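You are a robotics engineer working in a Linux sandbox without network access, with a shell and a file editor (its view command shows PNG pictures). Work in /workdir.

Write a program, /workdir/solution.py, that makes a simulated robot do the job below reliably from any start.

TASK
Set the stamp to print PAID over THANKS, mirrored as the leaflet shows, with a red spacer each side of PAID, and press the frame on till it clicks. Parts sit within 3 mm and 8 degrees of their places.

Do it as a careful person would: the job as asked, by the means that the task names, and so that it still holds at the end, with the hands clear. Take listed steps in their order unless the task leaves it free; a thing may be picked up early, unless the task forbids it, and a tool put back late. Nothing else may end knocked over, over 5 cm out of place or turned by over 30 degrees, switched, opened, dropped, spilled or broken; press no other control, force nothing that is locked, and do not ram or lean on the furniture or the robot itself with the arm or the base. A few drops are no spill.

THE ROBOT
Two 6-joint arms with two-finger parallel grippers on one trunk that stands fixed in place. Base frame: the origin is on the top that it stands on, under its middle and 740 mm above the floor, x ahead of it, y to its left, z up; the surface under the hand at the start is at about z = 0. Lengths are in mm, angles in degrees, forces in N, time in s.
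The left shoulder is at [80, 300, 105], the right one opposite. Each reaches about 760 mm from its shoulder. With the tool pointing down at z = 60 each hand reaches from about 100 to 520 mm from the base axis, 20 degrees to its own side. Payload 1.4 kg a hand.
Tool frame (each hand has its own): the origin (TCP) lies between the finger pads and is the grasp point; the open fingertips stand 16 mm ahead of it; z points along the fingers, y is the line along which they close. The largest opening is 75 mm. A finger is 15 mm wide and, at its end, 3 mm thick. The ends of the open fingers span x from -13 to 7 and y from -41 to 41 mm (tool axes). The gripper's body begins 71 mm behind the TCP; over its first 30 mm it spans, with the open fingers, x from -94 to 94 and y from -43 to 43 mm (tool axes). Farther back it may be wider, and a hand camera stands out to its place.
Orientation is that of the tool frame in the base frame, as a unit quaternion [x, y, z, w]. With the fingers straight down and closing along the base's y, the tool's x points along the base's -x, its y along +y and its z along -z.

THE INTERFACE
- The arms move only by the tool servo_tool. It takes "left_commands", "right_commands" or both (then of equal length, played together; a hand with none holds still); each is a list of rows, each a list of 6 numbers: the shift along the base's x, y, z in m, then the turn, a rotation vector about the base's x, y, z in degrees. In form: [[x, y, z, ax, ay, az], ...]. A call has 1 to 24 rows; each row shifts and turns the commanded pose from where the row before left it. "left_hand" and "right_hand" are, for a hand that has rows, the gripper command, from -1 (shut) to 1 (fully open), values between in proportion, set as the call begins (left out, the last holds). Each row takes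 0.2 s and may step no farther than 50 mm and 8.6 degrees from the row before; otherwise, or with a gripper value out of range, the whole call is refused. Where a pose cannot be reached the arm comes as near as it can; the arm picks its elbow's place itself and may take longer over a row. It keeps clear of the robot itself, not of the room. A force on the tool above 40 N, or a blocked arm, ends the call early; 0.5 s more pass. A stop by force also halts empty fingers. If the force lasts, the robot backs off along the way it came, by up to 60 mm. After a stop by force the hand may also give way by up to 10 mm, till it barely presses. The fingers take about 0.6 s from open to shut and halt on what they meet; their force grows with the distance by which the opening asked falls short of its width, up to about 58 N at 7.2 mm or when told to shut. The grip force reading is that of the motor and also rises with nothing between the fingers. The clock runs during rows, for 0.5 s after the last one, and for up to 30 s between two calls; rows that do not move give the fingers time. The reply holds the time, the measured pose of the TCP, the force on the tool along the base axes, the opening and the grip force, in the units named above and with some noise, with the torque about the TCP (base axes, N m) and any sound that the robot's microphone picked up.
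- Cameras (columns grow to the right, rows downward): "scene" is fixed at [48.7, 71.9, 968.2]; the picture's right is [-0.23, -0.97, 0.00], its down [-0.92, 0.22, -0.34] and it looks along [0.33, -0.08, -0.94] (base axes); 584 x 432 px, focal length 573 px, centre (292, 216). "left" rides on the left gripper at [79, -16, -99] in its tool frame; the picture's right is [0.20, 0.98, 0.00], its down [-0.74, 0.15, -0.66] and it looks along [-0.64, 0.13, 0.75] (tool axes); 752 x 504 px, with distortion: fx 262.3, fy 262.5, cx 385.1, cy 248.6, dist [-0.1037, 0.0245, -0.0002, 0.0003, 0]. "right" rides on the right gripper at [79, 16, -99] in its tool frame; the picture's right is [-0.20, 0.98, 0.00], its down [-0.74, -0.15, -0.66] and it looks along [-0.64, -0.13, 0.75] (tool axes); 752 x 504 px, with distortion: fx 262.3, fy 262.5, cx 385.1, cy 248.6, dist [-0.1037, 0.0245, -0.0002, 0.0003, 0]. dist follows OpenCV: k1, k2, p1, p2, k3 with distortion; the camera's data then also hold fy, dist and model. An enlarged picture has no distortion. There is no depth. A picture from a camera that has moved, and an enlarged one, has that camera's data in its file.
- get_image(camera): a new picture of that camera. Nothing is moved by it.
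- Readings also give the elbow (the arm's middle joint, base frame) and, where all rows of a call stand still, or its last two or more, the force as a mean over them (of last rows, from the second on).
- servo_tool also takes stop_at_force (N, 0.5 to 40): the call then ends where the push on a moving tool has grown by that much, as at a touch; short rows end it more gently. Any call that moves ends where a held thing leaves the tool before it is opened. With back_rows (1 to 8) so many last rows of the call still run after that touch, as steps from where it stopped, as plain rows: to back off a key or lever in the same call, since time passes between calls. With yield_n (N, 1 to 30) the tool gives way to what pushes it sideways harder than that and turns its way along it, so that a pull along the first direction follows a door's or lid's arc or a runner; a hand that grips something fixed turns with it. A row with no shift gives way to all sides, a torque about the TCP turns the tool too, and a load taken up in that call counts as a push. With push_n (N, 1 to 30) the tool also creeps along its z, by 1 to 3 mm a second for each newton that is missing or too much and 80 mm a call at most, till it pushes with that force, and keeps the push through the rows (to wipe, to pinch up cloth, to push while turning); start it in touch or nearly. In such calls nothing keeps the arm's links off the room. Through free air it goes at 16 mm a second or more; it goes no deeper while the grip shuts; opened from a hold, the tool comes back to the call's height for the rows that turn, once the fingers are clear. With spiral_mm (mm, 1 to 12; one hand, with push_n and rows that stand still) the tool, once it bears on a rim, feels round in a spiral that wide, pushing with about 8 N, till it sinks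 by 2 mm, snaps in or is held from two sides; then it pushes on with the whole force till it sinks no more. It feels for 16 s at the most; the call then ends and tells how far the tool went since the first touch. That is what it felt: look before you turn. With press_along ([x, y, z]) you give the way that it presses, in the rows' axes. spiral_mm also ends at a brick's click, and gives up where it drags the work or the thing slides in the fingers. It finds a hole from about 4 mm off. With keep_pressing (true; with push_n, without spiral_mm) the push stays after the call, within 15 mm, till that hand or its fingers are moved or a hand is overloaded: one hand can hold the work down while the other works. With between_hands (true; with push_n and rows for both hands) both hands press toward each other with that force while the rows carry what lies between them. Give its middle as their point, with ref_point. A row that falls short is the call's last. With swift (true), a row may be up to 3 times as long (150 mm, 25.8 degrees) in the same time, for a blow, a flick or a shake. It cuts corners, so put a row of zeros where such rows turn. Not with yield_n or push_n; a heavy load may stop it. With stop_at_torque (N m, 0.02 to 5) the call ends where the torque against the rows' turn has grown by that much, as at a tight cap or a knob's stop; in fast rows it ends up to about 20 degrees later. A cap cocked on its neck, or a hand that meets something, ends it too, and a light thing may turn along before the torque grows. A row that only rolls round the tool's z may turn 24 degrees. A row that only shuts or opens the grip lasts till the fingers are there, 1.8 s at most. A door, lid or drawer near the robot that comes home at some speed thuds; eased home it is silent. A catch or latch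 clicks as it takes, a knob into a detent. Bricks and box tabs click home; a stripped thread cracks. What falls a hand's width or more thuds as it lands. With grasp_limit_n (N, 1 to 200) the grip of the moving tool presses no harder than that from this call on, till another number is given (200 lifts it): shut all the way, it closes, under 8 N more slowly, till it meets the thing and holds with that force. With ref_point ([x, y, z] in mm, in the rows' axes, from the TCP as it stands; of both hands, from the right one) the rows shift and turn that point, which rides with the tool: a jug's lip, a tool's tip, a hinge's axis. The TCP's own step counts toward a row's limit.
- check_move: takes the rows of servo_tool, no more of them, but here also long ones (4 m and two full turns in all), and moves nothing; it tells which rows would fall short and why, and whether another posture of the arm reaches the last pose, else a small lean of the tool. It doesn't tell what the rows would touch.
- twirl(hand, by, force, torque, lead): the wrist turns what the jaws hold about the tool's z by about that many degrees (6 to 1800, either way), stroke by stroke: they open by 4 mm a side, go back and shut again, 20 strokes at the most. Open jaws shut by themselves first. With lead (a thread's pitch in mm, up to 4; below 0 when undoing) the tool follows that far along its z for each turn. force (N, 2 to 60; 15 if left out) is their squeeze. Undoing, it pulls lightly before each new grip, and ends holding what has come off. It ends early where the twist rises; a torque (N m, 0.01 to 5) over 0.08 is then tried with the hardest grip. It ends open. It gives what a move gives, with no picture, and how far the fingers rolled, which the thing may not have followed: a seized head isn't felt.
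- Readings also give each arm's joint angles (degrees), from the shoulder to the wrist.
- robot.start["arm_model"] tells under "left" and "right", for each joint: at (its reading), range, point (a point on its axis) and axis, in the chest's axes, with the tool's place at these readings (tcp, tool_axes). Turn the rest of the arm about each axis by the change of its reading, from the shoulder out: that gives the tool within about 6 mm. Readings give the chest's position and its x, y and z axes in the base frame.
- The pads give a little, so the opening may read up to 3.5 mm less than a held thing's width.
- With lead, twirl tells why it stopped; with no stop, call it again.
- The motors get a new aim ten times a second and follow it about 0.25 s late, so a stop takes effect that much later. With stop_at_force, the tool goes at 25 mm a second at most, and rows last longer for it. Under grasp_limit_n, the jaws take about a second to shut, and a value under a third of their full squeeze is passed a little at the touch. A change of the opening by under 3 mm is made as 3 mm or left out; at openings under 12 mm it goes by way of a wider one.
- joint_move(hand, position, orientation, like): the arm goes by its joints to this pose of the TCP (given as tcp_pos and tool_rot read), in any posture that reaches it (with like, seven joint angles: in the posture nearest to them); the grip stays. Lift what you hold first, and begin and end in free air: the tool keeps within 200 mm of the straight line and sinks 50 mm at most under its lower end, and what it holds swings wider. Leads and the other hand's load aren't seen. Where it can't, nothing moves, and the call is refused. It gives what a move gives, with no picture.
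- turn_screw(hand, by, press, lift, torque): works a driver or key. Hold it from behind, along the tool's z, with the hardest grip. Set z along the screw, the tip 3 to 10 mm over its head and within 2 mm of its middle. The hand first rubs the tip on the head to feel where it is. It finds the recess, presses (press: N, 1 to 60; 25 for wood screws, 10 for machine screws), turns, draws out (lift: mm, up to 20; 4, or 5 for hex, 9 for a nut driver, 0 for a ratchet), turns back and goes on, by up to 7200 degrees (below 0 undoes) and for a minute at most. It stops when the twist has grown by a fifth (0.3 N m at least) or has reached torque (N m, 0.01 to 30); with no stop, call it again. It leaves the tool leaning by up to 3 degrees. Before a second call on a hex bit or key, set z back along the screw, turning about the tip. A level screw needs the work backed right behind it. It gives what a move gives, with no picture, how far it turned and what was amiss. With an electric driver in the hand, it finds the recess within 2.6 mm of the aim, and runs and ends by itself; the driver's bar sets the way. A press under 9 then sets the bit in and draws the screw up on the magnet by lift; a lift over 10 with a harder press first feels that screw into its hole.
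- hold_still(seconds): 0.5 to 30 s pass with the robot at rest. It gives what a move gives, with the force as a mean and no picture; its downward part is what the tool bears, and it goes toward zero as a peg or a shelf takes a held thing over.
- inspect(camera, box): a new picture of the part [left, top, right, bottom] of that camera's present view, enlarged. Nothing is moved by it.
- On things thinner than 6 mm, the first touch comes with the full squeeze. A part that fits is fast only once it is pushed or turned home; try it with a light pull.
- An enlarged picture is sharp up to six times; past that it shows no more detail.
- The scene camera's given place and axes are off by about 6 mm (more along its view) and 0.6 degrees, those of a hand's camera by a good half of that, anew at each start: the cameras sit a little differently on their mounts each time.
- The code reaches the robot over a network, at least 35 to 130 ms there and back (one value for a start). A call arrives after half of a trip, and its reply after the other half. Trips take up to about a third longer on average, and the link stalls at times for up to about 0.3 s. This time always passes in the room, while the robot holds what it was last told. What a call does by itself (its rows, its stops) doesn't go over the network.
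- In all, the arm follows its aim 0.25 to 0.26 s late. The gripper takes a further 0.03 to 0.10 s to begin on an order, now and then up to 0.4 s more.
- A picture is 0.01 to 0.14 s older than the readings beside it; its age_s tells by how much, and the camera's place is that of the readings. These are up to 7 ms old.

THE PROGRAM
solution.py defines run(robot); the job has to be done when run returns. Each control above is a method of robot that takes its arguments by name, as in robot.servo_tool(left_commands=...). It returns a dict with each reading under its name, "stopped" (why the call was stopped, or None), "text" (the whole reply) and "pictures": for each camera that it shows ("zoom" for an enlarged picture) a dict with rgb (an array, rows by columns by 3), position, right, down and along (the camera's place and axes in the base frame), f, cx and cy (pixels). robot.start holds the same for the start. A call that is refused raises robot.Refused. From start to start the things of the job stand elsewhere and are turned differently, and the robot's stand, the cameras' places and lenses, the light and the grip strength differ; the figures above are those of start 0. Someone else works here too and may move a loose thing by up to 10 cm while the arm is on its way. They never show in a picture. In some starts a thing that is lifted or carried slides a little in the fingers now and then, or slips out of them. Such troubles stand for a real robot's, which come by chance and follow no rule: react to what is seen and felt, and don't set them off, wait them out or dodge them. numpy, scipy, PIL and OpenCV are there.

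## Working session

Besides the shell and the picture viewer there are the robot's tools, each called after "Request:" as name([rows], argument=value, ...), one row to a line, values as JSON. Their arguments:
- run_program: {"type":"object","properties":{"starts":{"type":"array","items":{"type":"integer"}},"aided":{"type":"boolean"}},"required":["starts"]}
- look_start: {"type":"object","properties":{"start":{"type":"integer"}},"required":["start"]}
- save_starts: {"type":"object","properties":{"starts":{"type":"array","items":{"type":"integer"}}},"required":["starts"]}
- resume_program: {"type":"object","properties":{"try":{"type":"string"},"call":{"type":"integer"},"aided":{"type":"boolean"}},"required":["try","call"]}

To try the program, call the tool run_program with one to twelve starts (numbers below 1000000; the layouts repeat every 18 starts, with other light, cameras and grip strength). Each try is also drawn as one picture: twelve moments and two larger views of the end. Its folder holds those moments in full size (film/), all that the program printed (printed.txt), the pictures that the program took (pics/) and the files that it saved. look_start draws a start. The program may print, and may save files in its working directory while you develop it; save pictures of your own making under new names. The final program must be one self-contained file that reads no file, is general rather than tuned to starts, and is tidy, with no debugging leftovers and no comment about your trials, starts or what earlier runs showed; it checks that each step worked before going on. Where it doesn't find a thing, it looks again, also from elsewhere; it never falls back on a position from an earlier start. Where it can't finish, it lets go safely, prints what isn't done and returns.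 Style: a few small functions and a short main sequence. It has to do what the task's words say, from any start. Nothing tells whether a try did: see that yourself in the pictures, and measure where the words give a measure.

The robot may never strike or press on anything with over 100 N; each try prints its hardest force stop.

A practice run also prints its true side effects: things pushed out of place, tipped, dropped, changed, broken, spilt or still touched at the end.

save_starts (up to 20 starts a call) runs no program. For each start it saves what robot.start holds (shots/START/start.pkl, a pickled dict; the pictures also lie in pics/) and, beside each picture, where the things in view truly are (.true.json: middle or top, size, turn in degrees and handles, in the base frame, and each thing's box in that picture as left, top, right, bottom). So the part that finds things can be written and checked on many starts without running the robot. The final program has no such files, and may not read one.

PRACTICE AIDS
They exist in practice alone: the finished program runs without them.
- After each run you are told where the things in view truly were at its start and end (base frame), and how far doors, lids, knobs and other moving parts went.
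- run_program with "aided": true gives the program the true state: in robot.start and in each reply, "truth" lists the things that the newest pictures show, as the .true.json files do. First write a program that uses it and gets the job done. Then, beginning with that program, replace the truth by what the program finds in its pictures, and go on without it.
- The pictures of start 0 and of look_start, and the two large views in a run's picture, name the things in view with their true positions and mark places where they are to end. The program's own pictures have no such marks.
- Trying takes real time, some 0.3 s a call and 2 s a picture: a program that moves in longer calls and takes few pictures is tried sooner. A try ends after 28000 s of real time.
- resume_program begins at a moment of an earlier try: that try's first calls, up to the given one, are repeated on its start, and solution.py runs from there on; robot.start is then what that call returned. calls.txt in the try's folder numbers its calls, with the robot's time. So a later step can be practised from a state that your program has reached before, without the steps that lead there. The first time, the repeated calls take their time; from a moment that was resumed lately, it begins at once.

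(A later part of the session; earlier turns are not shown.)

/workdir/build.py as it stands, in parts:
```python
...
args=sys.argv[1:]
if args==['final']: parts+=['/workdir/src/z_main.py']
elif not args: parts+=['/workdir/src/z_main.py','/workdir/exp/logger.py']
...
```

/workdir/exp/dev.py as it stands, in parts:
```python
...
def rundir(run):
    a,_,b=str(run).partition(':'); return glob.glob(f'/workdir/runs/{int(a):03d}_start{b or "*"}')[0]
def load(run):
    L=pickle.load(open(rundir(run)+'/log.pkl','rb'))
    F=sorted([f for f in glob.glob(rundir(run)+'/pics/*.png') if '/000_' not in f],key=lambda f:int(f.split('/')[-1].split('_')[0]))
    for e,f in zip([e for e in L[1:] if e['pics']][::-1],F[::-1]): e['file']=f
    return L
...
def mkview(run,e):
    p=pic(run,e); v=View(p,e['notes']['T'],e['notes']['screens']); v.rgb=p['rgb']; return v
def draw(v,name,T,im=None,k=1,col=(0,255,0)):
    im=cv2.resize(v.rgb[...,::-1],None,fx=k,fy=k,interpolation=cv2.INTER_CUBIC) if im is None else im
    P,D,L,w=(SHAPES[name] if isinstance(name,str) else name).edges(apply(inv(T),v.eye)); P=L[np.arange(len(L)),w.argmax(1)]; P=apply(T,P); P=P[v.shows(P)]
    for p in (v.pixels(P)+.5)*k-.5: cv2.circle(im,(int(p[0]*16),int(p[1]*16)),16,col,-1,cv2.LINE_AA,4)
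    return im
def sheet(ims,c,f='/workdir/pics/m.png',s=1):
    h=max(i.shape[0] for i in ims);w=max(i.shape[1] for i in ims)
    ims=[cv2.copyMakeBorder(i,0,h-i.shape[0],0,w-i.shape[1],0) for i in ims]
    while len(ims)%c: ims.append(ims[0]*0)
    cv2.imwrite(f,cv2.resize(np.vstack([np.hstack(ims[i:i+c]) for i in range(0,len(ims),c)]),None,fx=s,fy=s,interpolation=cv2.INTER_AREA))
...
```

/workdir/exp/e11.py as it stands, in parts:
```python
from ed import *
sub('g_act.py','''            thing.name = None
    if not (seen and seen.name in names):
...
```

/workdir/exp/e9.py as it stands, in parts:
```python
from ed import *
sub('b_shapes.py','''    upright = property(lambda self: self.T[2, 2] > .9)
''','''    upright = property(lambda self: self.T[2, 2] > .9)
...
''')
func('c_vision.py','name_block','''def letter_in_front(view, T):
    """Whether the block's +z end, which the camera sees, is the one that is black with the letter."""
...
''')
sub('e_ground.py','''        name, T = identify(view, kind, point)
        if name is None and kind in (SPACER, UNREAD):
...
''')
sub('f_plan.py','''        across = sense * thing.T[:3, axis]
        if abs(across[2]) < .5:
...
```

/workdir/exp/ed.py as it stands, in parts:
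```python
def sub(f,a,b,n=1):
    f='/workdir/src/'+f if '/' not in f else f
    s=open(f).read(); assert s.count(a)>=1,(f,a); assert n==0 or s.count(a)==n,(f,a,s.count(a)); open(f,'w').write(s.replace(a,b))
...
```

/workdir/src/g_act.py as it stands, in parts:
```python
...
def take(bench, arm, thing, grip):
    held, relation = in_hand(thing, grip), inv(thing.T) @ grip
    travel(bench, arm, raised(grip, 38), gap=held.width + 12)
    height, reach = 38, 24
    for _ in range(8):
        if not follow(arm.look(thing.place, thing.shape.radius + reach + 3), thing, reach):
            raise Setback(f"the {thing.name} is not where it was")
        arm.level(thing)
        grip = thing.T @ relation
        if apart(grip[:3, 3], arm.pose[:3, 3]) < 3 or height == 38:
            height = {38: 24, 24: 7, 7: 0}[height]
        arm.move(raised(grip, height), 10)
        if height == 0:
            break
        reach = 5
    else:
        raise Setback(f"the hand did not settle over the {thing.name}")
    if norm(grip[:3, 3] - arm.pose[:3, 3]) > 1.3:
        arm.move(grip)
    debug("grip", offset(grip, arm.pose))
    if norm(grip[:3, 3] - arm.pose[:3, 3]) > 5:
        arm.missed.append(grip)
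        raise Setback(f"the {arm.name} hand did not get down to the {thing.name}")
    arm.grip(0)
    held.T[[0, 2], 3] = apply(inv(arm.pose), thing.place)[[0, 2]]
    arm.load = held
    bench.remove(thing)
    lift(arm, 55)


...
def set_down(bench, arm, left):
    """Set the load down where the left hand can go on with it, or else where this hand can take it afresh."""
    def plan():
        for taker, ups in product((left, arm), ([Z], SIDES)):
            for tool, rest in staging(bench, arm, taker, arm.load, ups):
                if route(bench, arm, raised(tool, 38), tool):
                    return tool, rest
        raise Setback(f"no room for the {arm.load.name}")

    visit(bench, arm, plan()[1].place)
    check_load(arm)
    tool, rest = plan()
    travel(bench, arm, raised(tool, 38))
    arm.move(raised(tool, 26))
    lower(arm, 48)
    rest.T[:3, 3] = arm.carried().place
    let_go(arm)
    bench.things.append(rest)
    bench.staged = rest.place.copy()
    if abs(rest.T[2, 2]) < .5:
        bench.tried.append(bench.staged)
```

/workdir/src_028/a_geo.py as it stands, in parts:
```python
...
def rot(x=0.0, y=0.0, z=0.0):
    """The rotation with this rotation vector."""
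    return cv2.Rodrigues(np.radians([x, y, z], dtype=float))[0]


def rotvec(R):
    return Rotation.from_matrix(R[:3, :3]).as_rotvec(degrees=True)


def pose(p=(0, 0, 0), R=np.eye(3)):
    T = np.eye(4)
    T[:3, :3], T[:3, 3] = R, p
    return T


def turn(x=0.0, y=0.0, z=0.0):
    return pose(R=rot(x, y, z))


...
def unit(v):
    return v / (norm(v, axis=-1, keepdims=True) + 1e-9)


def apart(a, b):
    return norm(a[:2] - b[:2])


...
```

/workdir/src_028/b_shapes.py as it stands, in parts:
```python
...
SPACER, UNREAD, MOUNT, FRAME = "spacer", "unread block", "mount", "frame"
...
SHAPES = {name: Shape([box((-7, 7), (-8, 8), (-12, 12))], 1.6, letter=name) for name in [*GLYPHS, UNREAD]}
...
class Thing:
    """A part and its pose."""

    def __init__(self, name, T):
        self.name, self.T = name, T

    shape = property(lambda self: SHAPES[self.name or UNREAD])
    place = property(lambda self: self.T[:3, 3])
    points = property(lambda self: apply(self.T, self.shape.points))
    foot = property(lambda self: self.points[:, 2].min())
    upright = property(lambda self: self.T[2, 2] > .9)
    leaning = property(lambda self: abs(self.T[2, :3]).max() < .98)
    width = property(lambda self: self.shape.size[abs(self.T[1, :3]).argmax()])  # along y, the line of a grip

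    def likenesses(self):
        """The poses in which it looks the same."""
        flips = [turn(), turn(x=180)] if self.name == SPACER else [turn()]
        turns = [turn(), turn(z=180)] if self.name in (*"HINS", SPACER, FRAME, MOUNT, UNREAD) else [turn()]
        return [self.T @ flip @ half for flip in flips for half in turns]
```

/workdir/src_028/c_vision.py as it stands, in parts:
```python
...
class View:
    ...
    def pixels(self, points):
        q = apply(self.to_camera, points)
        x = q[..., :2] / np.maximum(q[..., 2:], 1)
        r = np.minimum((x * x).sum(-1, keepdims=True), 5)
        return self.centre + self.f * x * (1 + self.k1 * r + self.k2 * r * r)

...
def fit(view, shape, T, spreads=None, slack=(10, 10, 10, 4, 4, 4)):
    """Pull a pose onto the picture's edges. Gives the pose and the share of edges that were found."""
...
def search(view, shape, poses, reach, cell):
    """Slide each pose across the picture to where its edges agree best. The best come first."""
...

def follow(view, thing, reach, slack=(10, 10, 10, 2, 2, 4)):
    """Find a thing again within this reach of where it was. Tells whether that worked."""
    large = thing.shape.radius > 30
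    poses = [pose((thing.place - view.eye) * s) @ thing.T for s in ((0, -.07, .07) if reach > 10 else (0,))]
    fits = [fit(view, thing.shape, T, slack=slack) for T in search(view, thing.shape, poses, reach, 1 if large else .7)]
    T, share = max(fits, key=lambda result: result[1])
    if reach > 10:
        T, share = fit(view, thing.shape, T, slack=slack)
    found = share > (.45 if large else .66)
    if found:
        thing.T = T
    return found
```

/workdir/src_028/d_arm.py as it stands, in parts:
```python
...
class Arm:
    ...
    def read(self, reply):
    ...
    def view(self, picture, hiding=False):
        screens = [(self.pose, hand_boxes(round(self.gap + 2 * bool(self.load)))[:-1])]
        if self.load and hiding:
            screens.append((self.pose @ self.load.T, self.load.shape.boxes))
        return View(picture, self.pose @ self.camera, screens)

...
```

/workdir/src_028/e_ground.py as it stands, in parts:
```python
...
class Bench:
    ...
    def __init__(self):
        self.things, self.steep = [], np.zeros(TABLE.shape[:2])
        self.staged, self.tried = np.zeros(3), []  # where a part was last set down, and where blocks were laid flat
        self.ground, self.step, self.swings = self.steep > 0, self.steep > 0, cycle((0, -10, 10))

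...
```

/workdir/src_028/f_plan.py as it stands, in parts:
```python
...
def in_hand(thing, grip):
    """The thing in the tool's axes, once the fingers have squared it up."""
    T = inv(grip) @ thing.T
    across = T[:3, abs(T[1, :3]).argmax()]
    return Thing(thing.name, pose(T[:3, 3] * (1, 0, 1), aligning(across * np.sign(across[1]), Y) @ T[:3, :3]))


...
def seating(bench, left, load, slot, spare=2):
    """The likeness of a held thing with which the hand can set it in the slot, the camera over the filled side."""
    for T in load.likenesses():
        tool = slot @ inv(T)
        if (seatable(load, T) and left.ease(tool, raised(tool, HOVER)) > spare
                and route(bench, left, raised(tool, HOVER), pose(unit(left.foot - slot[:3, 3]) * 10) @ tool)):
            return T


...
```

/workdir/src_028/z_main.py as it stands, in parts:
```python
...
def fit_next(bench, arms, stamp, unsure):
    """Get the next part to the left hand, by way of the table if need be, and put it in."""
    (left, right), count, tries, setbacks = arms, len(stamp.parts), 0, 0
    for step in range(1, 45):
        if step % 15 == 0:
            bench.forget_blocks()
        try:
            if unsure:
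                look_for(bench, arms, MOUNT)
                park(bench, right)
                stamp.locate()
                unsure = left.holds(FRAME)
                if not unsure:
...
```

View /workdir/pics/m.png

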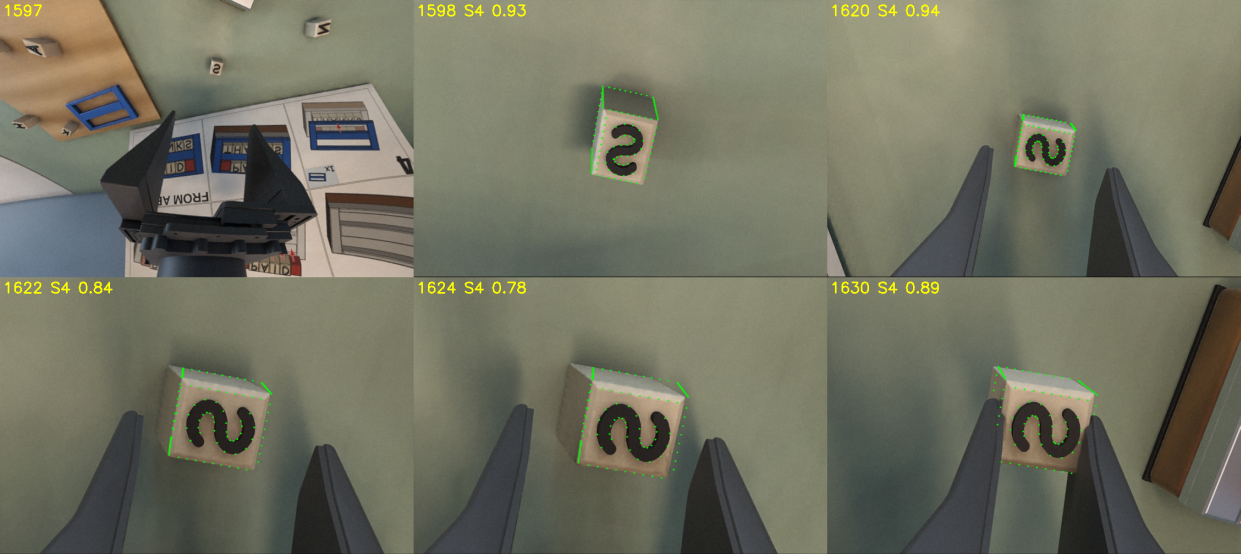

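```bash
cd /workdir/exp; cat dev.py | head -40; cat > t47.py <<'E'
from dev import *
rows_=[]
for d in sorted(glob.glob('/workdir/runs/02[89]*')):
    L=pickle.load(open(d+'/log.pkl','rb')); ls=open(d+'/dbg.txt').read().splitlines(); t0=None
    for l in ls:
        w=l.split()
        if len(w)>1 and w[1]=='take': t0=int(w[0]); arm=w[2]; name=w[3]
        if len(w)>1 and w[1]=='grip':
            n=int(w[0]); looks=[e for e in L[t0+1:n+1] if 'tool' in e.get('notes',{})]
            sh=[round(float(v[1]),2) for e in looks for k,v in e['notes'].items() if k.startswith('fit')]
            r=[Rotation.from_quat([x for x in L[:e['n']+1] if arm+'_tool_rot' in x][-1][arm+'_tool_rot']).as_matrix()[:,2] for e in (looks[0],L[n])]
            rows_.append((np.degrees(np.arccos(min(1,r[0]@r[1]))),min(sh),d[-12:],looks[0]['n'],arm,name,sh))
a=np.array([r[:2] for r in rows_]); print(len(a),np.percentile(a[:,0],[50,90,97,99]),np.percentile(a[:,1],[1,3,10,25,50]))
for r in sorted(rows_,reverse=True)[:14]: print('%.1f'%r[0],r[2:])
print()
for r in sorted(rows_,key=lambda r:r[1])[:14]: print('%.1f'%r[0],r[2:])
E
python t47.py
```

```text
import pickle,glob,time,sys,json
import numpy as np
np.set_printoptions(suppress=True,precision=2,linewidth=220)
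for f in sorted(glob.glob('/workdir/src/[a-y]_*.py')): exec(compile(open(f).read(),f,'exec'))
import os
if os.path.exists('/workdir/pics/m.png'): os.remove('/workdir/pics/m.png')
def rundir(run):
    a,_,b=str(run).partition(':'); return glob.glob(f'/workdir/runs/{int(a):03d}_start{b or "*"}')[0]
def load(run):
    L=pickle.load(open(rundir(run)+'/log.pkl','rb'))
    F=sorted([f for f in glob.glob(rundir(run)+'/pics/*.png') if '/000_' not in f],key=lambda f:int(f.split('/')[-1].split('_')[0]))
    for e,f in zip([e for e in L[1:] if e['pics']][::-1],F[::-1]): e['file']=f
    return L
def pic(run,e):
    (c,p),=e['pics'].items(); f=e['file']; return dict(p,rgb=np.ascontiguousarray(cv2.imread(f)[...,::-1]))
def mkview(run,e):
    p=pic(run,e); v=View(p,e['notes']['T'],e['notes']['screens']); v.rgb=p['rgb']; return v
def draw(v,name,T,im=None,k=1,col=(0,255,0)):
    im=cv2.resize(v.rgb[...,::-1],None,fx=k,fy=k,interpolation=cv2.INTER_CUBIC) if im is None else im
    P,D,L,w=(SHAPES[name] if isinstance(name,str) else name).edges(apply(inv(T),v.eye)); P=L[np.arange(len(L)),w.argmax(1)]; P=apply(T,P); P=P[v.shows(P)]
    for p in (v.pixels(P)+.5)*k-.5: cv2.circle(im,(int(p[0]*16),int(p[1]*16)),16,col,-1,cv2.LINE_AA,4)
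    return im
def sheet(ims,c,f='/workdir/pics/m.png',s=1):
    h=max(i.shape[0] for i in ims);w=max(i.shape[1] for i in ims)
    ims=[cv2.copyMakeBorder(i,0,h-i.shape[0],0,w-i.shape[1],0) for i in ims]
    while len(ims)%c: ims.append(ims[0]*0)
    cv2.imwrite(f,cv2.resize(np.vstack([np.hstack(ims[i:i+c]) for i in range(0,len(ims),c)]),None,fx=s,fy=s,interpolation=cv2.INTER_AREA))
def tname(t):
    n=t['name']; return SPACER if 'spacer' in n else n[7].upper() if n.startswith('letter') else MOUNT if 'mount' in n else FRAME if 'frame' in n else None
def rd(e,h): return pose(e[h+'_tcp_pos'],Rotation.from_quat(e[h+'_tool_rot']).as_matrix())
653 [0.78 2.29 4.53 8.24] [0.73 0.77 0.82 0.86 0.91]
12.9 ('/028_start87', 1111, 'left', 'unread', [0.93, 0.85, 0.74])
10.2 ('029_start107', 800, 'right', 'unread', [0.93, 0.9, 0.81, 0.72])
9.8 ('029_start113', 1620, 'left', 'S', [0.94, 0.84, 0.78])
9.7 ('/028_start86', 736, 'right', 'unread', [0.94, 0.82, 0.91, 0.95])
9.5 ('029_start105', 1191, 'left', 'unread', [0.9, 0.85, 0.76, 0.81, 0.75])
8.7 ('029_start105', 1264, 'left', 'unread', [0.93, 0.93, 0.93, 0.92])
8.5 ('/028_start85', 290, 'left', 'unread', [0.82, 0.9, 0.86])
8.0 ('/028_start92', 438, 'left', 'unread', [0.87, 0.8, 0.89, 0.88])
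8.0 ('/028_start89', 794, 'right', 'unread', [0.96, 0.9, 0.94])
7.7 ('/028_start88', 349, 'left', 'unread', [0.98, 0.95, 0.99])
7.6 ('029_start103', 259, 'left', 'unread', [0.96, 0.94, 0.86])
7.1 ('029_start113', 1889, 'left', 'K', [0.8, 0.81, 0.72])
6.5 ('029_start115', 227, 'right', 'unread', [0.96, 0.86, 0.98, 0.98])
6.2 ('029_start104', 869, 'left', 'unread', [0.96, 0.75, 0.98])

4.5 ('/028_start87', 263, 'left', 'unread', [0.73, 0.71, 0.68, 0.71])
1.1 ('029_start103', 165, 'right', 'D', [0.69, 0.83, 0.84])
0.4 ('/028_start85', 248, 'left', 'D', [0.7, 0.85, 0.92])
0.3 ('/028_start87', 882, 'left', 'N', [0.71, 0.88, 0.86, 0.91])
10.2 ('029_start107', 800, 'right', 'unread', [0.93, 0.9, 0.81, 0.72])
7.1 ('029_start113', 1889, 'left', 'K', [0.8, 0.81, 0.72])
1.4 ('/028_start85', 960, 'left', 'N', [0.73, 0.84, 0.9])
1.3 ('/028_start87', 219, 'left', 'unread', [0.73, 0.9, 0.89, 0.9])
0.6 ('/028_start87', 437, 'left', 'D', [0.73, 0.86, 0.92])
0.5 ('029_start115', 273, 'left', 'D', [0.73, 0.87, 0.95])
12.9 ('/028_start87', 1111, 'left', 'unread', [0.93, 0.85, 0.74])
1.0 ('029_start102', 335, 'left', 'A', [0.75, 0.89, 0.91])
6.2 ('029_start104', 869, 'left', 'unread', [0.96, 0.75, 0.98])
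9.5 ('029_start105', 1191, 'left', 'unread', [0.9, 0.85, 0.76, 0.81, 0.75])
```

```bash
cd /workdir/exp; cat > t48.py <<'E'
from dev import *
ims=[]
for run,n0 in (('28:87',1111),('29:107',800),('29:113',1620),('29:105',1191),('29:113',1889),('28:87',263),('29:103',165),('28:87',437)):
    L=load(run); es=[e for e in L[n0:n0+10] if 'T' in e.get('notes',{})][:4]
    for e in es:
        k,(T,sh)=[(k,v) for k,v in e['notes'].items() if k.startswith('fit')][0]; name=k[3:].rstrip('0123456789')
        v=mkview(run,e); shape=SHAPES[name]; t=time.time()
        res=[fit(v,shape,pose(T[:3,3],rot(*ax*8)@T[:3,:3]),slack=(10,10,10,4,4,4)) for ax in (X,-X,Y,-Y)]
        T2,s2=max(res,key=lambda r:r[1]); up=lambda T:(lambda u:u*np.sign(u[2]))(T[:3,abs(T[2,:3]).argmax()])[:2]*57
        print(run,e['n'],name,'%.2f'%sh,up(T),'->',[round(float(r[1]),2) for r in res],up(T2),(T2-T)[:3,3],'%.2f'%(time.time()-t))
        if e is es[2] or (len(es)<3 and e is es[-1]):
            im=draw(v,name,T); im=draw(v,name,T2,im,col=(0,0,255)); ims.append(im)
sheet(ims,4,s=.5)
E
python t48.py
```

```text
28:87 1111 unread block 0.93 [-11.03   1.2 ] -> [0.88, 0.92, 0.93, 0.85] [-11.38   1.24] [-0.03  0.    0.05] 0.09
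28:87 1113 unread block 0.85 [-10.38   0.73] -> [0.72, 0.86, 0.93, 0.81] [-2.25 -1.16] [-0.19 -0.05  0.6 ] 0.08
28:87 1115 unread block 0.74 [-8.93  1.76] -> [0.75, 0.76, 0.86, 0.73] [ 0.87 -1.4 ] [-1.38 -0.11  2.15] 0.08
29:107 800 unread block 0.93 [ 0.41 -0.74] -> [0.94, 0.93, 0.94, 0.92] [ 0.75 -0.72] [-0.03 -0.01 -0.01] 0.08
29:107 802 unread block 0.90 [1.67 0.39] -> [0.9, 0.89, 0.9, 0.9] [1.6  0.42] [-0.   -0.02 -0.05] 0.09
29:107 804 unread block 0.81 [3.68 0.18] -> [0.92, 0.84, 0.92, 0.81] [-1.29 -0.27] [0.58 0.25 0.4 ] 0.09
29:107 806 unread block 0.72 [5.16 1.73] -> [0.87, 0.71, 0.62, 0.72] [-3.94 -0.61] [1.24 2.73 3.27] 0.09
29:113 1620 S 0.94 [ 3.61 -2.28] -> [0.62, 0.94, 0.73, 0.64] [ 3.6  -2.24] [-0.    0.   -0.04] 0.08
29:113 1622 S 0.84 [ 4.1  -2.01] -> [0.59, 0.84, 0.6, 0.66] [ 4.14 -2.  ] [-0.   -0.01  0.04] 0.11
29:113 1624 S 0.78 [ 5.   -2.21] -> [0.64, 0.77, 0.55, 0.67] [ 5.07 -2.22] [-0.01 -0.01  0.06] 0.08
29:105 1191 unread block 0.90 [-6.68  0.  ] -> [0.9, 0.91, 0.9, 0.91] [-11.59  -0.16] [-1.16 -0.02  1.98] 0.07
29:105 1193 unread block 0.85 [-4.95  0.96] -> [0.72, 0.84, 0.88, 0.84] [ 0.81 -0.67] [-0.16 -0.07  0.53] 0.08
29:105 1195 unread block 0.76 [-2.83  5.95] -> [0.77, 0.76, 0.77, 0.72] [2.89 3.54] [-0.6  -0.09  1.14] 0.07
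29:105 1197 unread block 0.81 [-1.86  0.47] -> [0.9, 0.83, 0.87, 0.83] [ 2.94 -5.03] [-2.11  0.33  2.95] 0.08
29:113 1889 K 0.80 [-4.07 -0.65] -> [0.8, 0.58, 0.82, 0.8] [-3.63  0.81] [-0.06 -0.57 -0.75] 0.11
29:113 1891 K 0.81 [-4.64  1.88] -> [0.81, 0.65, 0.81, 0.73] [-4.68  1.96] [-0.    0.03  0.12] 0.11
29:113 1893 K 0.72 [-1.33  0.33] -> [0.71, 0.72, 0.94, 0.67] [ 5.64 -0.55] [-1.54  1.17  2.15] 0.12
29:113 1898 K 0.90 [0.66 0.19] -> [0.82, 0.83, 0.83, 0.82] [ 1.14 -1.09] [ 0.1  -1.27 -3.27] 0.12
28:87 263 unread block 0.73 [-3.17 -1.79] -> [0.65, 0.73, 0.9, 0.58] [3.22 0.46] [-2.99 -4.48  3.74] 0.10
28:87 265 unread block 0.71 [ 0.59 -1.14] -> [0.69, 0.7, 0.92, 0.7] [6.11 2.37] [-4.54 -6.23  4.76] 0.12
28:87 267 unread block 0.68 [-0.69  0.36] -> [0.68, 0.68, 0.95, 0.68] [5.42 3.61] [-5.06 -6.03  5.07] 0.09
28:87 269 unread block 0.71 [2.64 2.  ] -> [0.95, 0.94, 0.94, 0.91] [6.07 3.31] [-3.38 -4.12  2.82] 0.12
29:103 165 D 0.69 [-1.21  1.41] -> [0.69, 0.69, 0.69, 0.7] [-1.34  1.41] [-0.05 -0.06  0.1 ] 0.11
29:103 167 D 0.83 [ 1.7  -1.87] -> [0.82, 0.82, 0.82, 0.82] [ 1.73 -1.93] [ 0.02  0.02 -0.03] 0.12
29:103 169 D 0.84 [0.3  0.18] -> [0.84, 0.7, 0.84, 0.7] [0.27 0.14] [-0.    0.    0.01] 0.13
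29:103 173 D 0.92 [ 1.95 -1.31] -> [0.82, 0.77, 0.76, 0.82] [ 2.   -1.06] [ 0.66  0.53 -0.63] 0.12
28:87 437 D 0.73 [ 1.72 -1.01] -> [0.74, 0.73, 0.73, 0.73] [ 1.77 -1.16] [-0.08 -0.1   0.3 ] 0.11
28:87 439 D 0.86 [-1.29  0.8 ] -> [0.86, 0.86, 0.86, 0.86] [-1.32  0.76] [-0.02 -0.03  0.07] 0.14
28:87 441 D 0.92 [-0.    0.28] -> [0.92, 0.92, 0.92, 0.92] [0.02 0.3 ] [ 0.    0.01 -0.02] 0.13
28:87 446 D 0.89 [ 1.33 -2.22] -> [0.85, 0.86, 0.85, 0.86] [ 2.25 -1.89] [ 0.68  1.14 -1.82] 0.10
```

View /workdir/pics/m.png

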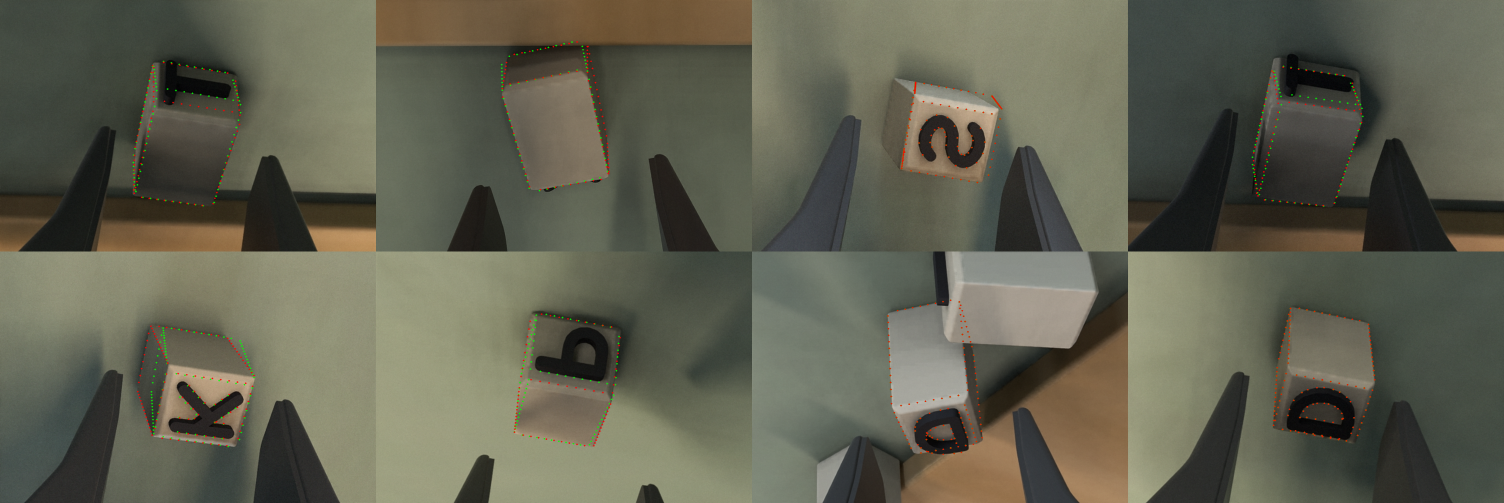

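```bash
cd /workdir/exp; cat > t48.py <<'E'
from dev import *
ims=[]
def multi(v,shape,T):
    top=pose(T[:3,3]+10*unit(v.eye-T[:3,3]))
    poses=[top@turn(x,y)@inv(top)@T for x,y in product((-12,-6,0,6,12),repeat=2)]
    return [fit(v,shape,P,slack=(10,10,10,4,4,4)) for P in search(v,shape,poses,5,.7)[:4]]
for run,n0 in (('28:87',1111),('29:107',800),('29:113',1620),('29:105',1191),('29:113',1889),('28:87',263),('29:103',165),('29:105',1264)):
    L=load(run); es=[e for e in L[n0:n0+8] if 'T' in e.get('notes',{})][:4]
    for e in es:
        k,(T,sh)=[(k,v) for k,v in e['notes'].items() if k.startswith('fit')][0]; name=k[3:].rstrip('0123456789')
        v=mkview(run,e); shape=SHAPES[name]; t=time.time()
        res=multi(v,shape,T)
        T2,s2=max(res,key=lambda r:r[1]); up=lambda T:(lambda u:u*np.sign(u[2]))(T[:3,abs(T[2,:3]).argmax()])[:2]*57
        print(run,e['n'],name,'%.2f'%sh,up(T),'->',[round(float(r[1]),2) for r in res],up(T2),(T2-T)[:3,3],'%.2f'%(time.time()-t))
        if e is es[0]:
            im=draw(v,name,T); im=draw(v,name,T2,im,col=(0,0,255)); c=v.pixels(T[:3,3]).astype(int); ims.append(im[max(c[1]-120,0):c[1]+120,max(c[0]-150,0):c[0]+150])
sheet(ims,4,s=1.2)
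E
python t48.py
```

```text
28:87 1111 unread block 0.93 [-11.03   1.2 ] -> [0.93, 0.91, 0.93, 0.94] [-11.78  -0.24] [-0.03  0.16  0.11] 0.12
28:87 1113 unread block 0.85 [-10.38   0.73] -> [0.86, 0.78, 0.75, 0.94] [ 3.42 -3.04] [-1.1  -0.12  2.09] 0.13
28:87 1115 unread block 0.74 [-8.93  1.76] -> [0.76, 0.75, 0.76, 0.71] [-8.74  3.34] [ 0.39  0.1  -0.43] 0.12
29:107 800 unread block 0.93 [ 0.41 -0.74] -> [0.93, 0.94, 0.93, 0.93] [ 0.44 -0.89] [-0.    0.02  0.04] 0.10
29:107 802 unread block 0.90 [1.67 0.39] -> [0.9, 0.9, 0.89, 0.76] [1.7  0.39] [-0.    0.02  0.02] 0.12
29:107 804 unread block 0.81 [3.68 0.18] -> [0.91, 0.91, 0.79, 0.81] [-1.19 -0.27] [0.56 0.18 0.22] 0.09
29:107 806 unread block 0.72 [5.16 1.73] -> [0.87, 0.87, 0.73, 0.73] [-4.11 -0.34] [1.24 2.66 3.2 ] 0.11
29:113 1620 S 0.94 [ 3.61 -2.28] -> [0.95, 0.94, 0.95, 0.95] [ 0.59 -5.12] [0.67 0.48 0.23] 0.12
29:113 1622 S 0.84 [ 4.1  -2.01] -> [0.88, 0.84, 0.82, 0.95] [-2.82  0.89] [ 1.59 -0.79  0.84] 0.11
29:113 1624 S 0.78 [ 5.   -2.21] -> [0.79, 0.72, 0.78, 0.81] [ 5.08 -2.34] [ 0.01 -0.06  0.41] 0.12
29:105 1191 unread block 0.90 [-6.68  0.  ] -> [0.85, 0.91, 0.9, 0.9] [-11.56  -0.23] [-1.18 -0.02  2.01] 0.11
29:105 1193 unread block 0.85 [-4.95  0.96] -> [0.88, 0.85, 0.88, 0.83] [ 0.79 -0.75] [-0.19 -0.07  0.58] 0.11
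29:105 1195 unread block 0.76 [-2.83  5.95] -> [0.77, 0.77, 0.77, 0.77] [-3.16  6.32] [ 0.15  0.02 -0.22] 0.09
29:105 1197 unread block 0.81 [-1.86  0.47] -> [0.82, 0.75, 0.96, 0.81] [ 8.08 -5.9 ] [-2.09  0.27  3.36] 0.08
29:113 1889 K 0.80 [-4.07 -0.65] -> [0.82, 0.85, 0.82, 0.85] [ 0.02 -1.34] [-0.81  0.13 -0.02] 0.11
29:113 1891 K 0.81 [-4.64  1.88] -> [0.8, 0.76, 0.81, 0.93] [2.92 0.39] [-1.55  0.82  1.33] 0.12
29:113 1893 K 0.72 [-1.33  0.33] -> [0.94, 0.93, 0.68, 0.94] [ 5.67 -0.6 ] [-1.54  1.15  2.1 ] 0.13
28:87 263 unread block 0.73 [-3.17 -1.79] -> [0.65, 0.73, 0.65, 0.73] [-3.24 -1.89] [ 0.08  0.13 -0.1 ] 0.13
28:87 265 unread block 0.71 [ 0.59 -1.14] -> [0.69, 0.61, 0.6, 0.69] [ 0.68 -1.54] [ 0.42  0.49 -0.38] 0.12
28:87 267 unread block 0.68 [-0.69  0.36] -> [0.68, 0.68, 0.68, 0.91] [4.76 4.3 ] [-5.02 -6.2   5.13] 0.13
28:87 269 unread block 0.71 [2.64 2.  ] -> [0.94, 0.94, 0.94, 0.95] [6.14 3.32] [-3.4  -4.13  2.83] 0.12
29:103 165 D 0.69 [-1.21  1.41] -> [0.69, 0.7, 0.7, 0.69] [-1.31  1.34] [-0.05 -0.05  0.09] 0.14
29:103 167 D 0.83 [ 1.7  -1.87] -> [0.82, 0.82, 0.62, 0.62] [ 1.77 -1.88] [ 0.05  0.04 -0.07] 0.15
29:103 169 D 0.84 [0.3  0.18] -> [0.84, 0.7, 0.7, 0.7] [0.32 0.21] [-0. -0. -0.] 0.15
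29:105 1264 unread block 0.93 [-2.05  1.02] -> [0.93, 0.93, 0.81, 0.5] [-2.11  1.  ] [0.   0.01 0.01] 0.10
29:105 1266 unread block 0.93 [-0.35 -0.86] -> [0.93, 0.93, 0.92, 0.87] [-0.37 -0.9 ] [0.   0.02 0.01] 0.09
29:105 1268 unread block 0.93 [-0.02 -0.11] -> [0.93, 0.88, 0.93, 0.93] [-0.03 -0.11] [0.   0.01 0.  ] 0.08
29:105 1270 unread block 0.92 [0.01 0.05] -> [0.92, 0.88, 0.92, 0.92] [-0.07  0.06] [0.   0.03 0.01] 0.11
```

View /workdir/pics/m.png

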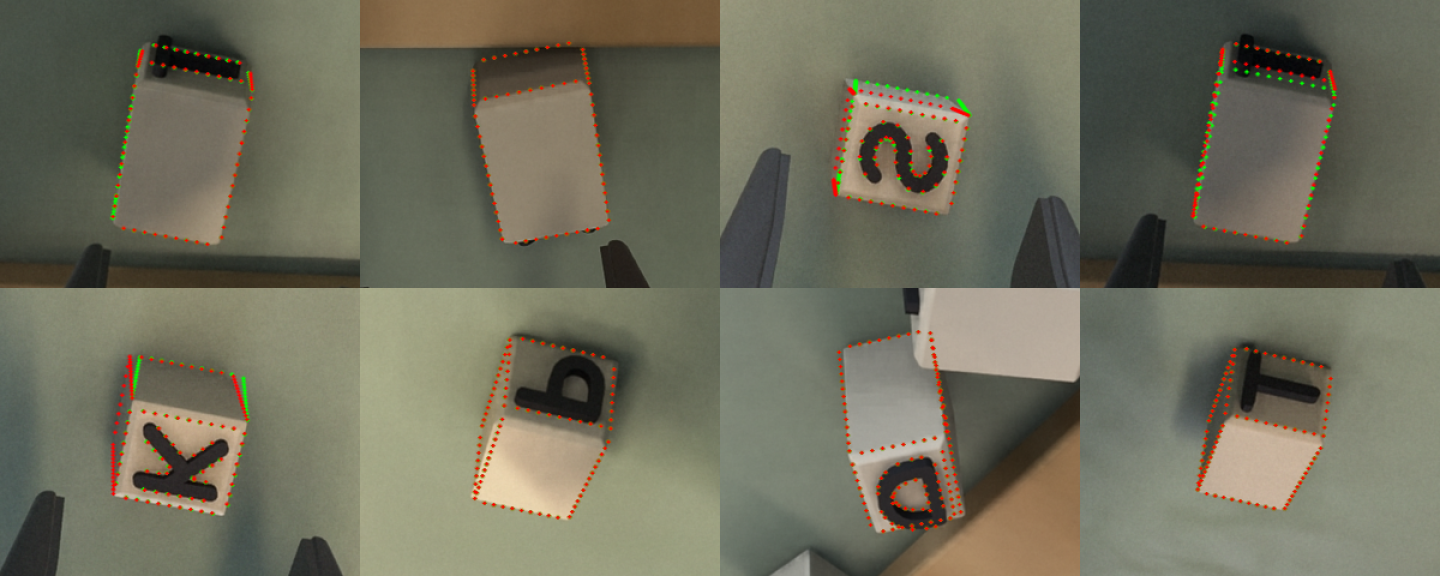

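```bash
cd /workdir/exp; cat > t48.py <<'E'
from dev import *
def multi(v,shape,T):
    top=pose(T[:3,3]+10*unit(v.eye-T[:3,3]))
    return [fit(v,shape,top@turn(x,y)@inv(top)@T,slack=(10,10,10,3,3,4)) for x,y in product((0,-8,8),repeat=2)]
tilt=lambda T:np.degrees(np.arccos(min(1,abs(T[2,:3]).max())))
up=lambda T:(lambda u:u*np.sign(u[2]))(T[:3,abs(T[2,:3]).argmax()])[:2]*57
def one(run,e,always=False):
    k,(T,sh)=[(k,v) for k,v in e['notes'].items() if k.startswith('fit')][0]; name=k[3:].rstrip('0123456789')
    if name==FRAME: return
    v=mkview(run,e); shape=SHAPES[name]
    T2,s2=max(multi(v,shape,T),key=lambda r:r[1]-.006*tilt(r[0]))
    if always or norm(up(T)-up(T2))>3: print(run,e['n'],name[:6],'%.2f'%sh,up(T).round(1),'-> %.2f'%s2,up(T2).round(1),(T2-T)[:3,3].round(1))
    return 1
for run,n0 in (('28:87',1111),('29:107',800),('29:113',1620),('29:105',1191),('29:113',1889),('28:87',263)):
    L=load(run)
    for e in [e for e in L[n0:n0+7] if 'T' in e.get('notes',{})][:4]: one(run,e,True)
print(); c=0
for s in (102,103,104,106,110,111):
    run=f'29:{s}'; L=load(run); ls=open(rundir(run)+'/dbg.txt').read().splitlines()
    for l in ls:
        w=l.split()
        if len(w)>1 and w[1]=='take': t0=int(w[0])
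        if len(w)>1 and w[1]=='grip':
            for e in L[t0+1:int(w[0])+1]:
                if 'tool' in e.get('notes',{}): c+=one(run,e) or 0
print(c)
E
python t48.py
```

```text
28:87 1111 unread 0.93 [-11.    1.2] -> 0.91 [-7.1 -1.2] [ 0.6  0.1 -0.9]
28:87 1113 unread 0.85 [-10.4   0.7] -> 0.93 [-2.2 -1.2] [-0.2 -0.   0.6]
28:87 1115 unread 0.74 [-8.9  1.8] -> 0.81 [ 1.5 -1.2] [-1.  -0.1  1.8]
29:107 800 unread 0.93 [ 0.4 -0.7] -> 0.94 [ 0.7 -0.7] [-0. -0. -0.]
29:107 802 unread 0.90 [1.7 0.4] -> 0.90 [1.7 0.4] [-0.  0.  0.]
29:107 804 unread 0.81 [3.7 0.2] -> 0.92 [-1.5 -0.2] [0.6 0.2 0.3]
29:107 806 unread 0.72 [5.2 1.7] -> 0.87 [-4.1 -0.3] [1.2 2.7 3.2]
29:113 1620 S 0.94 [ 3.6 -2.3] -> 0.94 [-0.6 -0.6] [ 1.  -0.6  1. ]
29:113 1622 S 0.84 [ 4.1 -2. ] -> 0.95 [-2.8  0.9] [ 1.6 -0.8  0.9]
29:113 1624 S 0.78 [ 5.  -2.2] -> 0.95 [-6.1  2.5] [ 2.6 -1.2  0.5]
29:105 1191 unread 0.90 [-6.7  0. ] -> 0.90 [-0.5 -1. ] [ 0.4 -0.  -0.5]
29:105 1193 unread 0.85 [-5.  1.] -> 0.88 [ 1.  -0.8] [-0.2 -0.1  0.6]
29:105 1195 unread 0.76 [-2.8  5.9] -> 0.92 [ 0.9 -1.3] [-5.5 -0.2  7. ]
29:105 1197 unread 0.81 [-1.9  0.5] -> 0.90 [ 3.2 -5. ] [-2.2  0.3  3.1]
29:113 1889 K 0.80 [-4.1 -0.7] -> 0.85 [-0.  -1.3] [-0.8  0.2  0.1]
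29:113 1891 K 0.81 [-4.6  1.9] -> 0.94 [2.9 0.4] [-1.5  0.8  1.4]
29:113 1893 K 0.72 [-1.3  0.3] -> 0.95 [ 5.6 -0.4] [-1.5  1.2  2.3]
28:87 263 unread 0.73 [-3.2 -1.8] -> 0.74 [1.3 0.1] [-2.1 -3.1  2.6]
28:87 265 unread 0.71 [ 0.6 -1.1] -> 0.71 [2.5 0.8] [-1.7 -2.3  1.8]
28:87 267 unread 0.68 [-0.7  0.4] -> 0.91 [4.9 4.4] [-5.  -6.2  5.1]
28:87 269 unread 0.71 [2.6 2. ] -> 0.95 [6.1 3.3] [-3.4 -4.1  2.8]

29:103 263 unread 0.86 [0.5 2.9] -> 0.96 [ 0.2 -0.6] [0.3 0.4 0.5]
29:104 871 unread 0.75 [-7.6  2.2] -> 0.96 [ 6.  -2.2] [-1.3  0.5 -0.3]
29:104 873 unread 0.98 [3.4 0.9] -> 0.96 [4.9 4.8] [ 0.  -0.4  1.2]
29:104 910 unread 0.82 [ 0.4 -0.2] -> 0.98 [5.2 1.8] [-0.4 -0.1  0.1]
29:104 912 unread 0.94 [0.1 0.4] -> 0.98 [-6.   0.1] [ 0.6 -0.1  0.3]
29:104 951 unread 0.85 [-0.6  0.5] -> 0.97 [-1.1 -3.4] [-0.   0.3 -0.1]
29:104 953 unread 0.95 [0.  0.1] -> 0.98 [-0.6 -3.4] [-0.   0.3 -0.1]
29:104 1151 N 0.82 [-1.4  2.9] -> 0.89 [-0.   0.1] [-0.3  0.5  0.1]
29:106 301 unread 0.83 [-0.6 -2. ] -> 0.95 [2.9 1.3] [-3.9  0.6  5. ]
29:110 234 D 0.95 [-1.1  2.7] -> 0.98 [2.3 4.9] [-0.7 -0.6 -0.5]
29:110 236 D 0.90 [-1.6  2.8] -> 0.93 [ 1.6 -1.7] [-0.7  1.   0.6]
29:110 328 I 0.75 [-0.5  0.2] -> 0.96 [ 2.  -1.9] [-0.3  0.7  0.5]
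29:110 784 unread 0.91 [-3.6 -1.3] -> 0.91 [ 2.3 -2.4] [0.1 0.  0.1]
473
```

```bash
cd /workdir/exp; cat > e12.py <<'E'
from ed import *
sub('c_vision.py','''    if reach > 10:
        T, share = fit(view, thing.shape, T, slack=slack)
''','''    if not large:  # a block's tilt shows only in its narrow side faces, which are easily mistaken
        top = pose(T[:3, 3] + 10 * unit(view.eye - T[:3, 3]))
        fits = [fit(view, thing.shape, top @ turn(x, y) @ inv(top) @ T, slack=slack) for x, y in product((0, -8, 8), repeat=2)]
        T, share = max(fits, key=lambda result: result[1] - .006 * Thing(None, result[0]).tilt)
    elif reach > 10:
        T, share = fit(view, thing.shape, T, slack=slack)
''')
sub('c_vision.py','def follow(view, thing, reach, slack=(10, 10, 10, 2, 2, 4)):','def follow(view, thing, reach, slack=(10, 10, 10, 2.5, 2.5, 4)):')
sub('b_shapes.py','''    leaning = property(lambda self: abs(self.T[2, :3]).max() < .98)
''','''    tilt = property(lambda self: np.degrees(np.arccos(min(abs(self.T[2, :3]).max(), 1))))  # from resting on a face
    leaning = property(lambda self: self.tilt > 11.5)
''')
sub('g_act.py','''    held, relation = in_hand(thing, grip), inv(thing.T) @ grip
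''','''    held, first, relation = in_hand(thing, grip), thing.T.copy(), pose(-thing.place) @ grip
''')
sub('g_act.py','''        grip = thing.T @ relation
''','''        grip = pose(thing.place, rot(z=rotvec(thing.T @ inv(first))[2])) @ relation
''')
sub('f_plan.py','''pose(unit(left.foot - slot[:3, 3]) * 10) @ tool)''','''pose(unit(left.foot - slot[:3, 3]) * (spare + 3)) @ tool)''')
sub('g_act.py','''    bench.staged = rest.place.copy()
    if abs(rest.T[2, 2]) < .5:
        bench.tried.append(bench.staged)
''','''    if not rest.upright or apart(rest.place, bench.staged) < 20:
        bench.tried.append(rest.place.copy())
    bench.staged = rest.place.copy()
''')
sub('e_ground.py','''# where a part was last set down, and where blocks were laid flat''','''# where a part was last set down, and where that did not help''')
sub('z_main.py','''    for step in range(1, 45):
''','''    bench.staged, bench.tried = np.zeros(3), []
    for step in range(1, 45):
''')
E
python e12.py; cd ..; for a in "107 150 260" "111 300 370" "99 270 330" "107 1160 1300" "102 1180 1240"; do set -- $a; echo "== $1"; awk -v lo=$2 -v hi=$3 '$1>=lo && $1<=hi' runs/029_start$1/dbg.txt | grep -v "find\|align" | cut -c1-230; done
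```

```text
== 107
158 take left spacer 154.7  12.0  15.5 | 1.0
170 grip   0.8  -1.4   0.7   0.2   0.3   0.0 |
173 load spacer   3.4   0.4  16.9 |  -0.2  -1.3  -0.2  -0.0   0.6  -0.0 | 0.93 14.0 
177 load spacer   3.1   0.5  17.3 |   0.3  -0.3  -1.1   0.0   0.7  -0.0 | 0.91 14.0 
182 sink   4.9  -0.1  13.3   0.0   2.6  -0.0 |   0.9  -1.1   0.4 | 1.5
184 sink   5.0   0.5   7.0   0.1   2.5  -0.0 |   0.2  -1.6   0.5 | 1.5
186 sink   4.4   0.7   1.3   0.2   2.3  -0.0 |   0.2  -0.2   1.4 | 1.5
186 close   4.4   0.7   1.3   0.2   2.3  -0.0 |   0.2  -0.2   1.4 | 0
188 close   3.9   0.8  -0.1  -0.2   1.9   0.1 |   1.9  -0.7   1.9 | 5.5
190 close   0.6   0.7   0.0  -0.3   1.7   0.3 |   2.6  -1.2   1.0 | 8.2
202 take right D 119.6 -180.2  12.7 | 1.0
208 follow failed D 0.09
208 SETBACK the D is not where it was
227 SETBACK the D is not where it was
242 take right D 179.2 -249.4  11.8 | 1.0
252 grip   0.5  -0.6   0.3   0.1   0.1   0.4 |
255 load D   3.3  -0.2  15.0 |  -0.6   1.1   1.3   0.0  -0.6   0.0 | 0.9 14.0 
== 111
301 load D   4.1   0.1  14.9 |  -0.8  -0.8   0.1  -1.7   0.2  -2.9 | 0.77 14.2 
306 sink   5.9   0.3  14.1  -0.0   2.5   0.2 |   0.1  -1.1   0.7 | 1.5
308 sink   7.0  -0.3   8.6  -0.1   2.3   0.1 |   0.0   1.5   1.0 | 1.5
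310 sink   6.6   0.0   1.9  -0.2   2.3   0.2 |  -0.3  -1.1   0.5 | 1.5
310 close   6.6   0.0   1.9  -0.2   2.3   0.2 |  -0.3  -1.1   0.5 | 0
312 close   5.9   0.0   0.2  -0.5   1.9   0.5 |   2.3  -1.9   2.1 | 5.4
314 close   3.9   0.1   0.1  -0.8   1.4   0.8 |   1.7  -1.3   1.1 | 9.4
326 take right I 289.6 -344.0  10.4 | 1.0
331 follow failed I 0.09
331 SETBACK the I is not where it was
346 SETBACK the I is not where it was
== 99
271 close   2.7  -0.8   1.5  -0.1   0.8   0.2 |  -1.6   0.3   0.9 | 6.1
273 close   0.4  -0.5   0.7  -0.3   0.2   0.0 |   1.1   2.2   3.3 | 8.5
284 take right A 268.0 -127.2  19.1 | 1.0
289 follow failed A 0.2
289 SETBACK the A is not where it was
306 SETBACK the A is not where it was
321 take right A 345.6 -100.5  19.3 | 1.0
== 107
1164 grip   0.8   0.6   0.5  -0.0   0.1   0.2 |
1167 load H   5.0   0.8  16.2 |  -0.3  -0.6  -0.7  -0.9  -0.5   2.0 | 0.79 14.0 
1171 load H   5.2   0.7  15.9 |  -0.1   0.1   0.3   0.2  -0.3   0.2 | 0.79 14.0 
1176 sink   4.9  -0.1  11.9   0.2   2.2  -0.2 |  -3.0   1.8  -0.5 | 1.5
1178 sink   5.1  -0.4   7.5   0.2   2.1  -0.2 |   3.6  -2.1   1.1 | 1.5
1180 sink   5.1  -0.0   7.0   0.0   1.8  -0.3 |   1.5  -0.7   2.8 | 1.5
1182 sink   4.6   0.6  -0.0   0.0   1.8  -0.3 |   0.0   0.3   4.3 | 1.5
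1182 close   4.6   0.6  -0.0   0.0   1.8  -0.3 |   0.0   0.3   4.3 | 0
1184 close   4.5   0.6  -0.1  -0.2   0.9  -0.1 |   2.0  -2.2   3.8 | 5.9
1186 close   4.2   0.6  -0.1  -0.4  -0.4   0.1 |   2.2  -0.7   4.3 | 11.6
1196 take left T  53.2 -99.7  16.2 | 1.0
1197 SETBACK the left hand has no grip on the T
1210 take right T  47.8 -119.0  13.0 | 1.0
1222 grip   4.3  -1.2  -6.0   0.2   0.2   0.0 |
1222 SETBACK the right hand did not get down to the T
1239 take right T  47.3 -120.1  12.9 | 1.0
1249 grip  -1.0  -0.3   0.3   0.0  -0.0  -0.2 |
1252 load T   3.3  -0.3  17.5 |  -0.3  -0.3  -0.2  -0.4  -0.1   0.0 | 0.88 12.1 
1258 load T   3.6  -0.3  17.0 |   0.1  -0.1   0.7   0.4  -0.1   0.0 | 0.89 12.1 
1280 take left T 196.7   9.9  16.4 | 1.0
1292 grip   0.5   0.0   2.7  -0.2  -0.2  -0.2 |
1295 load T   5.9   0.5  14.5 |  -0.1   0.8   0.2   0.0   0.4   0.0 | 0.9 14.0 
1299 load T   6.0   0.5  14.3 |   0.1  -0.2  -0.1   0.0  -0.2  -0.0 | 0.92 14.0 
== 102
1181 sink   1.2   1.7   8.2  -0.5   2.5   0.3 |  -0.8  -0.2  -0.9 | 2.5
1183 sink   1.5   1.4   9.9  -1.5   3.0   0.1 |  -1.5  -0.3  -1.5 | 2.5
1185 sink   1.5   1.5   9.9  -1.7   3.3   0.2 |   0.6  -1.0  -0.7 | 2.5
1187 sink   1.6   1.6  10.2  -2.1   3.6   0.5 |  -0.3  -0.9   0.0 | 2.5
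1189 sink   1.6   1.1  11.7  -2.2   3.5   0.5 |   0.6  -0.6  -0.3 | 2.5
1191 sink   1.7   0.4  11.9  -2.2   3.5   0.4 |   0.8  -0.4   0.6 | 2.5
1193 sink   1.3  -1.7  11.7  -1.7   2.3  -0.1 |   1.0   0.1   0.7 | 2.5
1195 sink   1.3  -1.7  11.6  -1.6   2.2  -0.1 |   0.3  -0.4   1.8 | 2.5
1201 SETBACK the T did not enter the channel
1210 load T   4.0   0.2  15.4 |  -0.0  -0.1   0.1  -0.0  -0.0   0.0 | 0.89 14.0 
1214 load T   4.1   0.2  15.3 |   0.2  -0.4   0.1  -0.0  -0.2  -0.0 | 0.89 14.0 
1221 close   5.5  -0.5  11.9  -1.4   2.8   0.2 |   1.4  -1.9  -0.1 | 0
1223 close   1.5  -2.7  12.5  -1.7   3.0   0.2 |  -0.8   0.3  -1.2 | 2.1
1223 sink   1.5  -2.7  12.5  -1.7   3.0   0.2 |  -0.8   0.3  -1.2 | 3.0
1225 sink   1.4  -1.9  12.2  -1.4   3.1   0.2 |  -0.2  -1.3  -0.2 | 3.0
1227 sink   1.4  -0.7  12.4  -1.1   2.9   0.2 |  -2.7  -0.3  -1.6 | 3.0
1229 sink   1.9   2.3  10.0  -1.4   2.7   0.4 |   0.6   0.7   1.9 | 3.0
1231 sink   1.8   2.3   9.9  -1.5   2.8   0.4 |   0.0   0.1   1.4 | 3.0
1233 sink   1.8   2.3   9.9  -1.5   2.8   0.5 |   1.1   0.0   1.9 | 3.0
1235 sink   1.4   1.5   9.8  -1.9   3.0   0.4 |   0.8  -0.6   0.0 | 3.0
1237 sink   1.6   0.8  10.2  -2.2   3.1   0.4 |   0.2   0.5   0.3 | 3.0
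1239 sink   1.4  -0.2   7.9  -2.2   2.8   0.3 |  -0.2  -0.4   0.4 | 3.0
```

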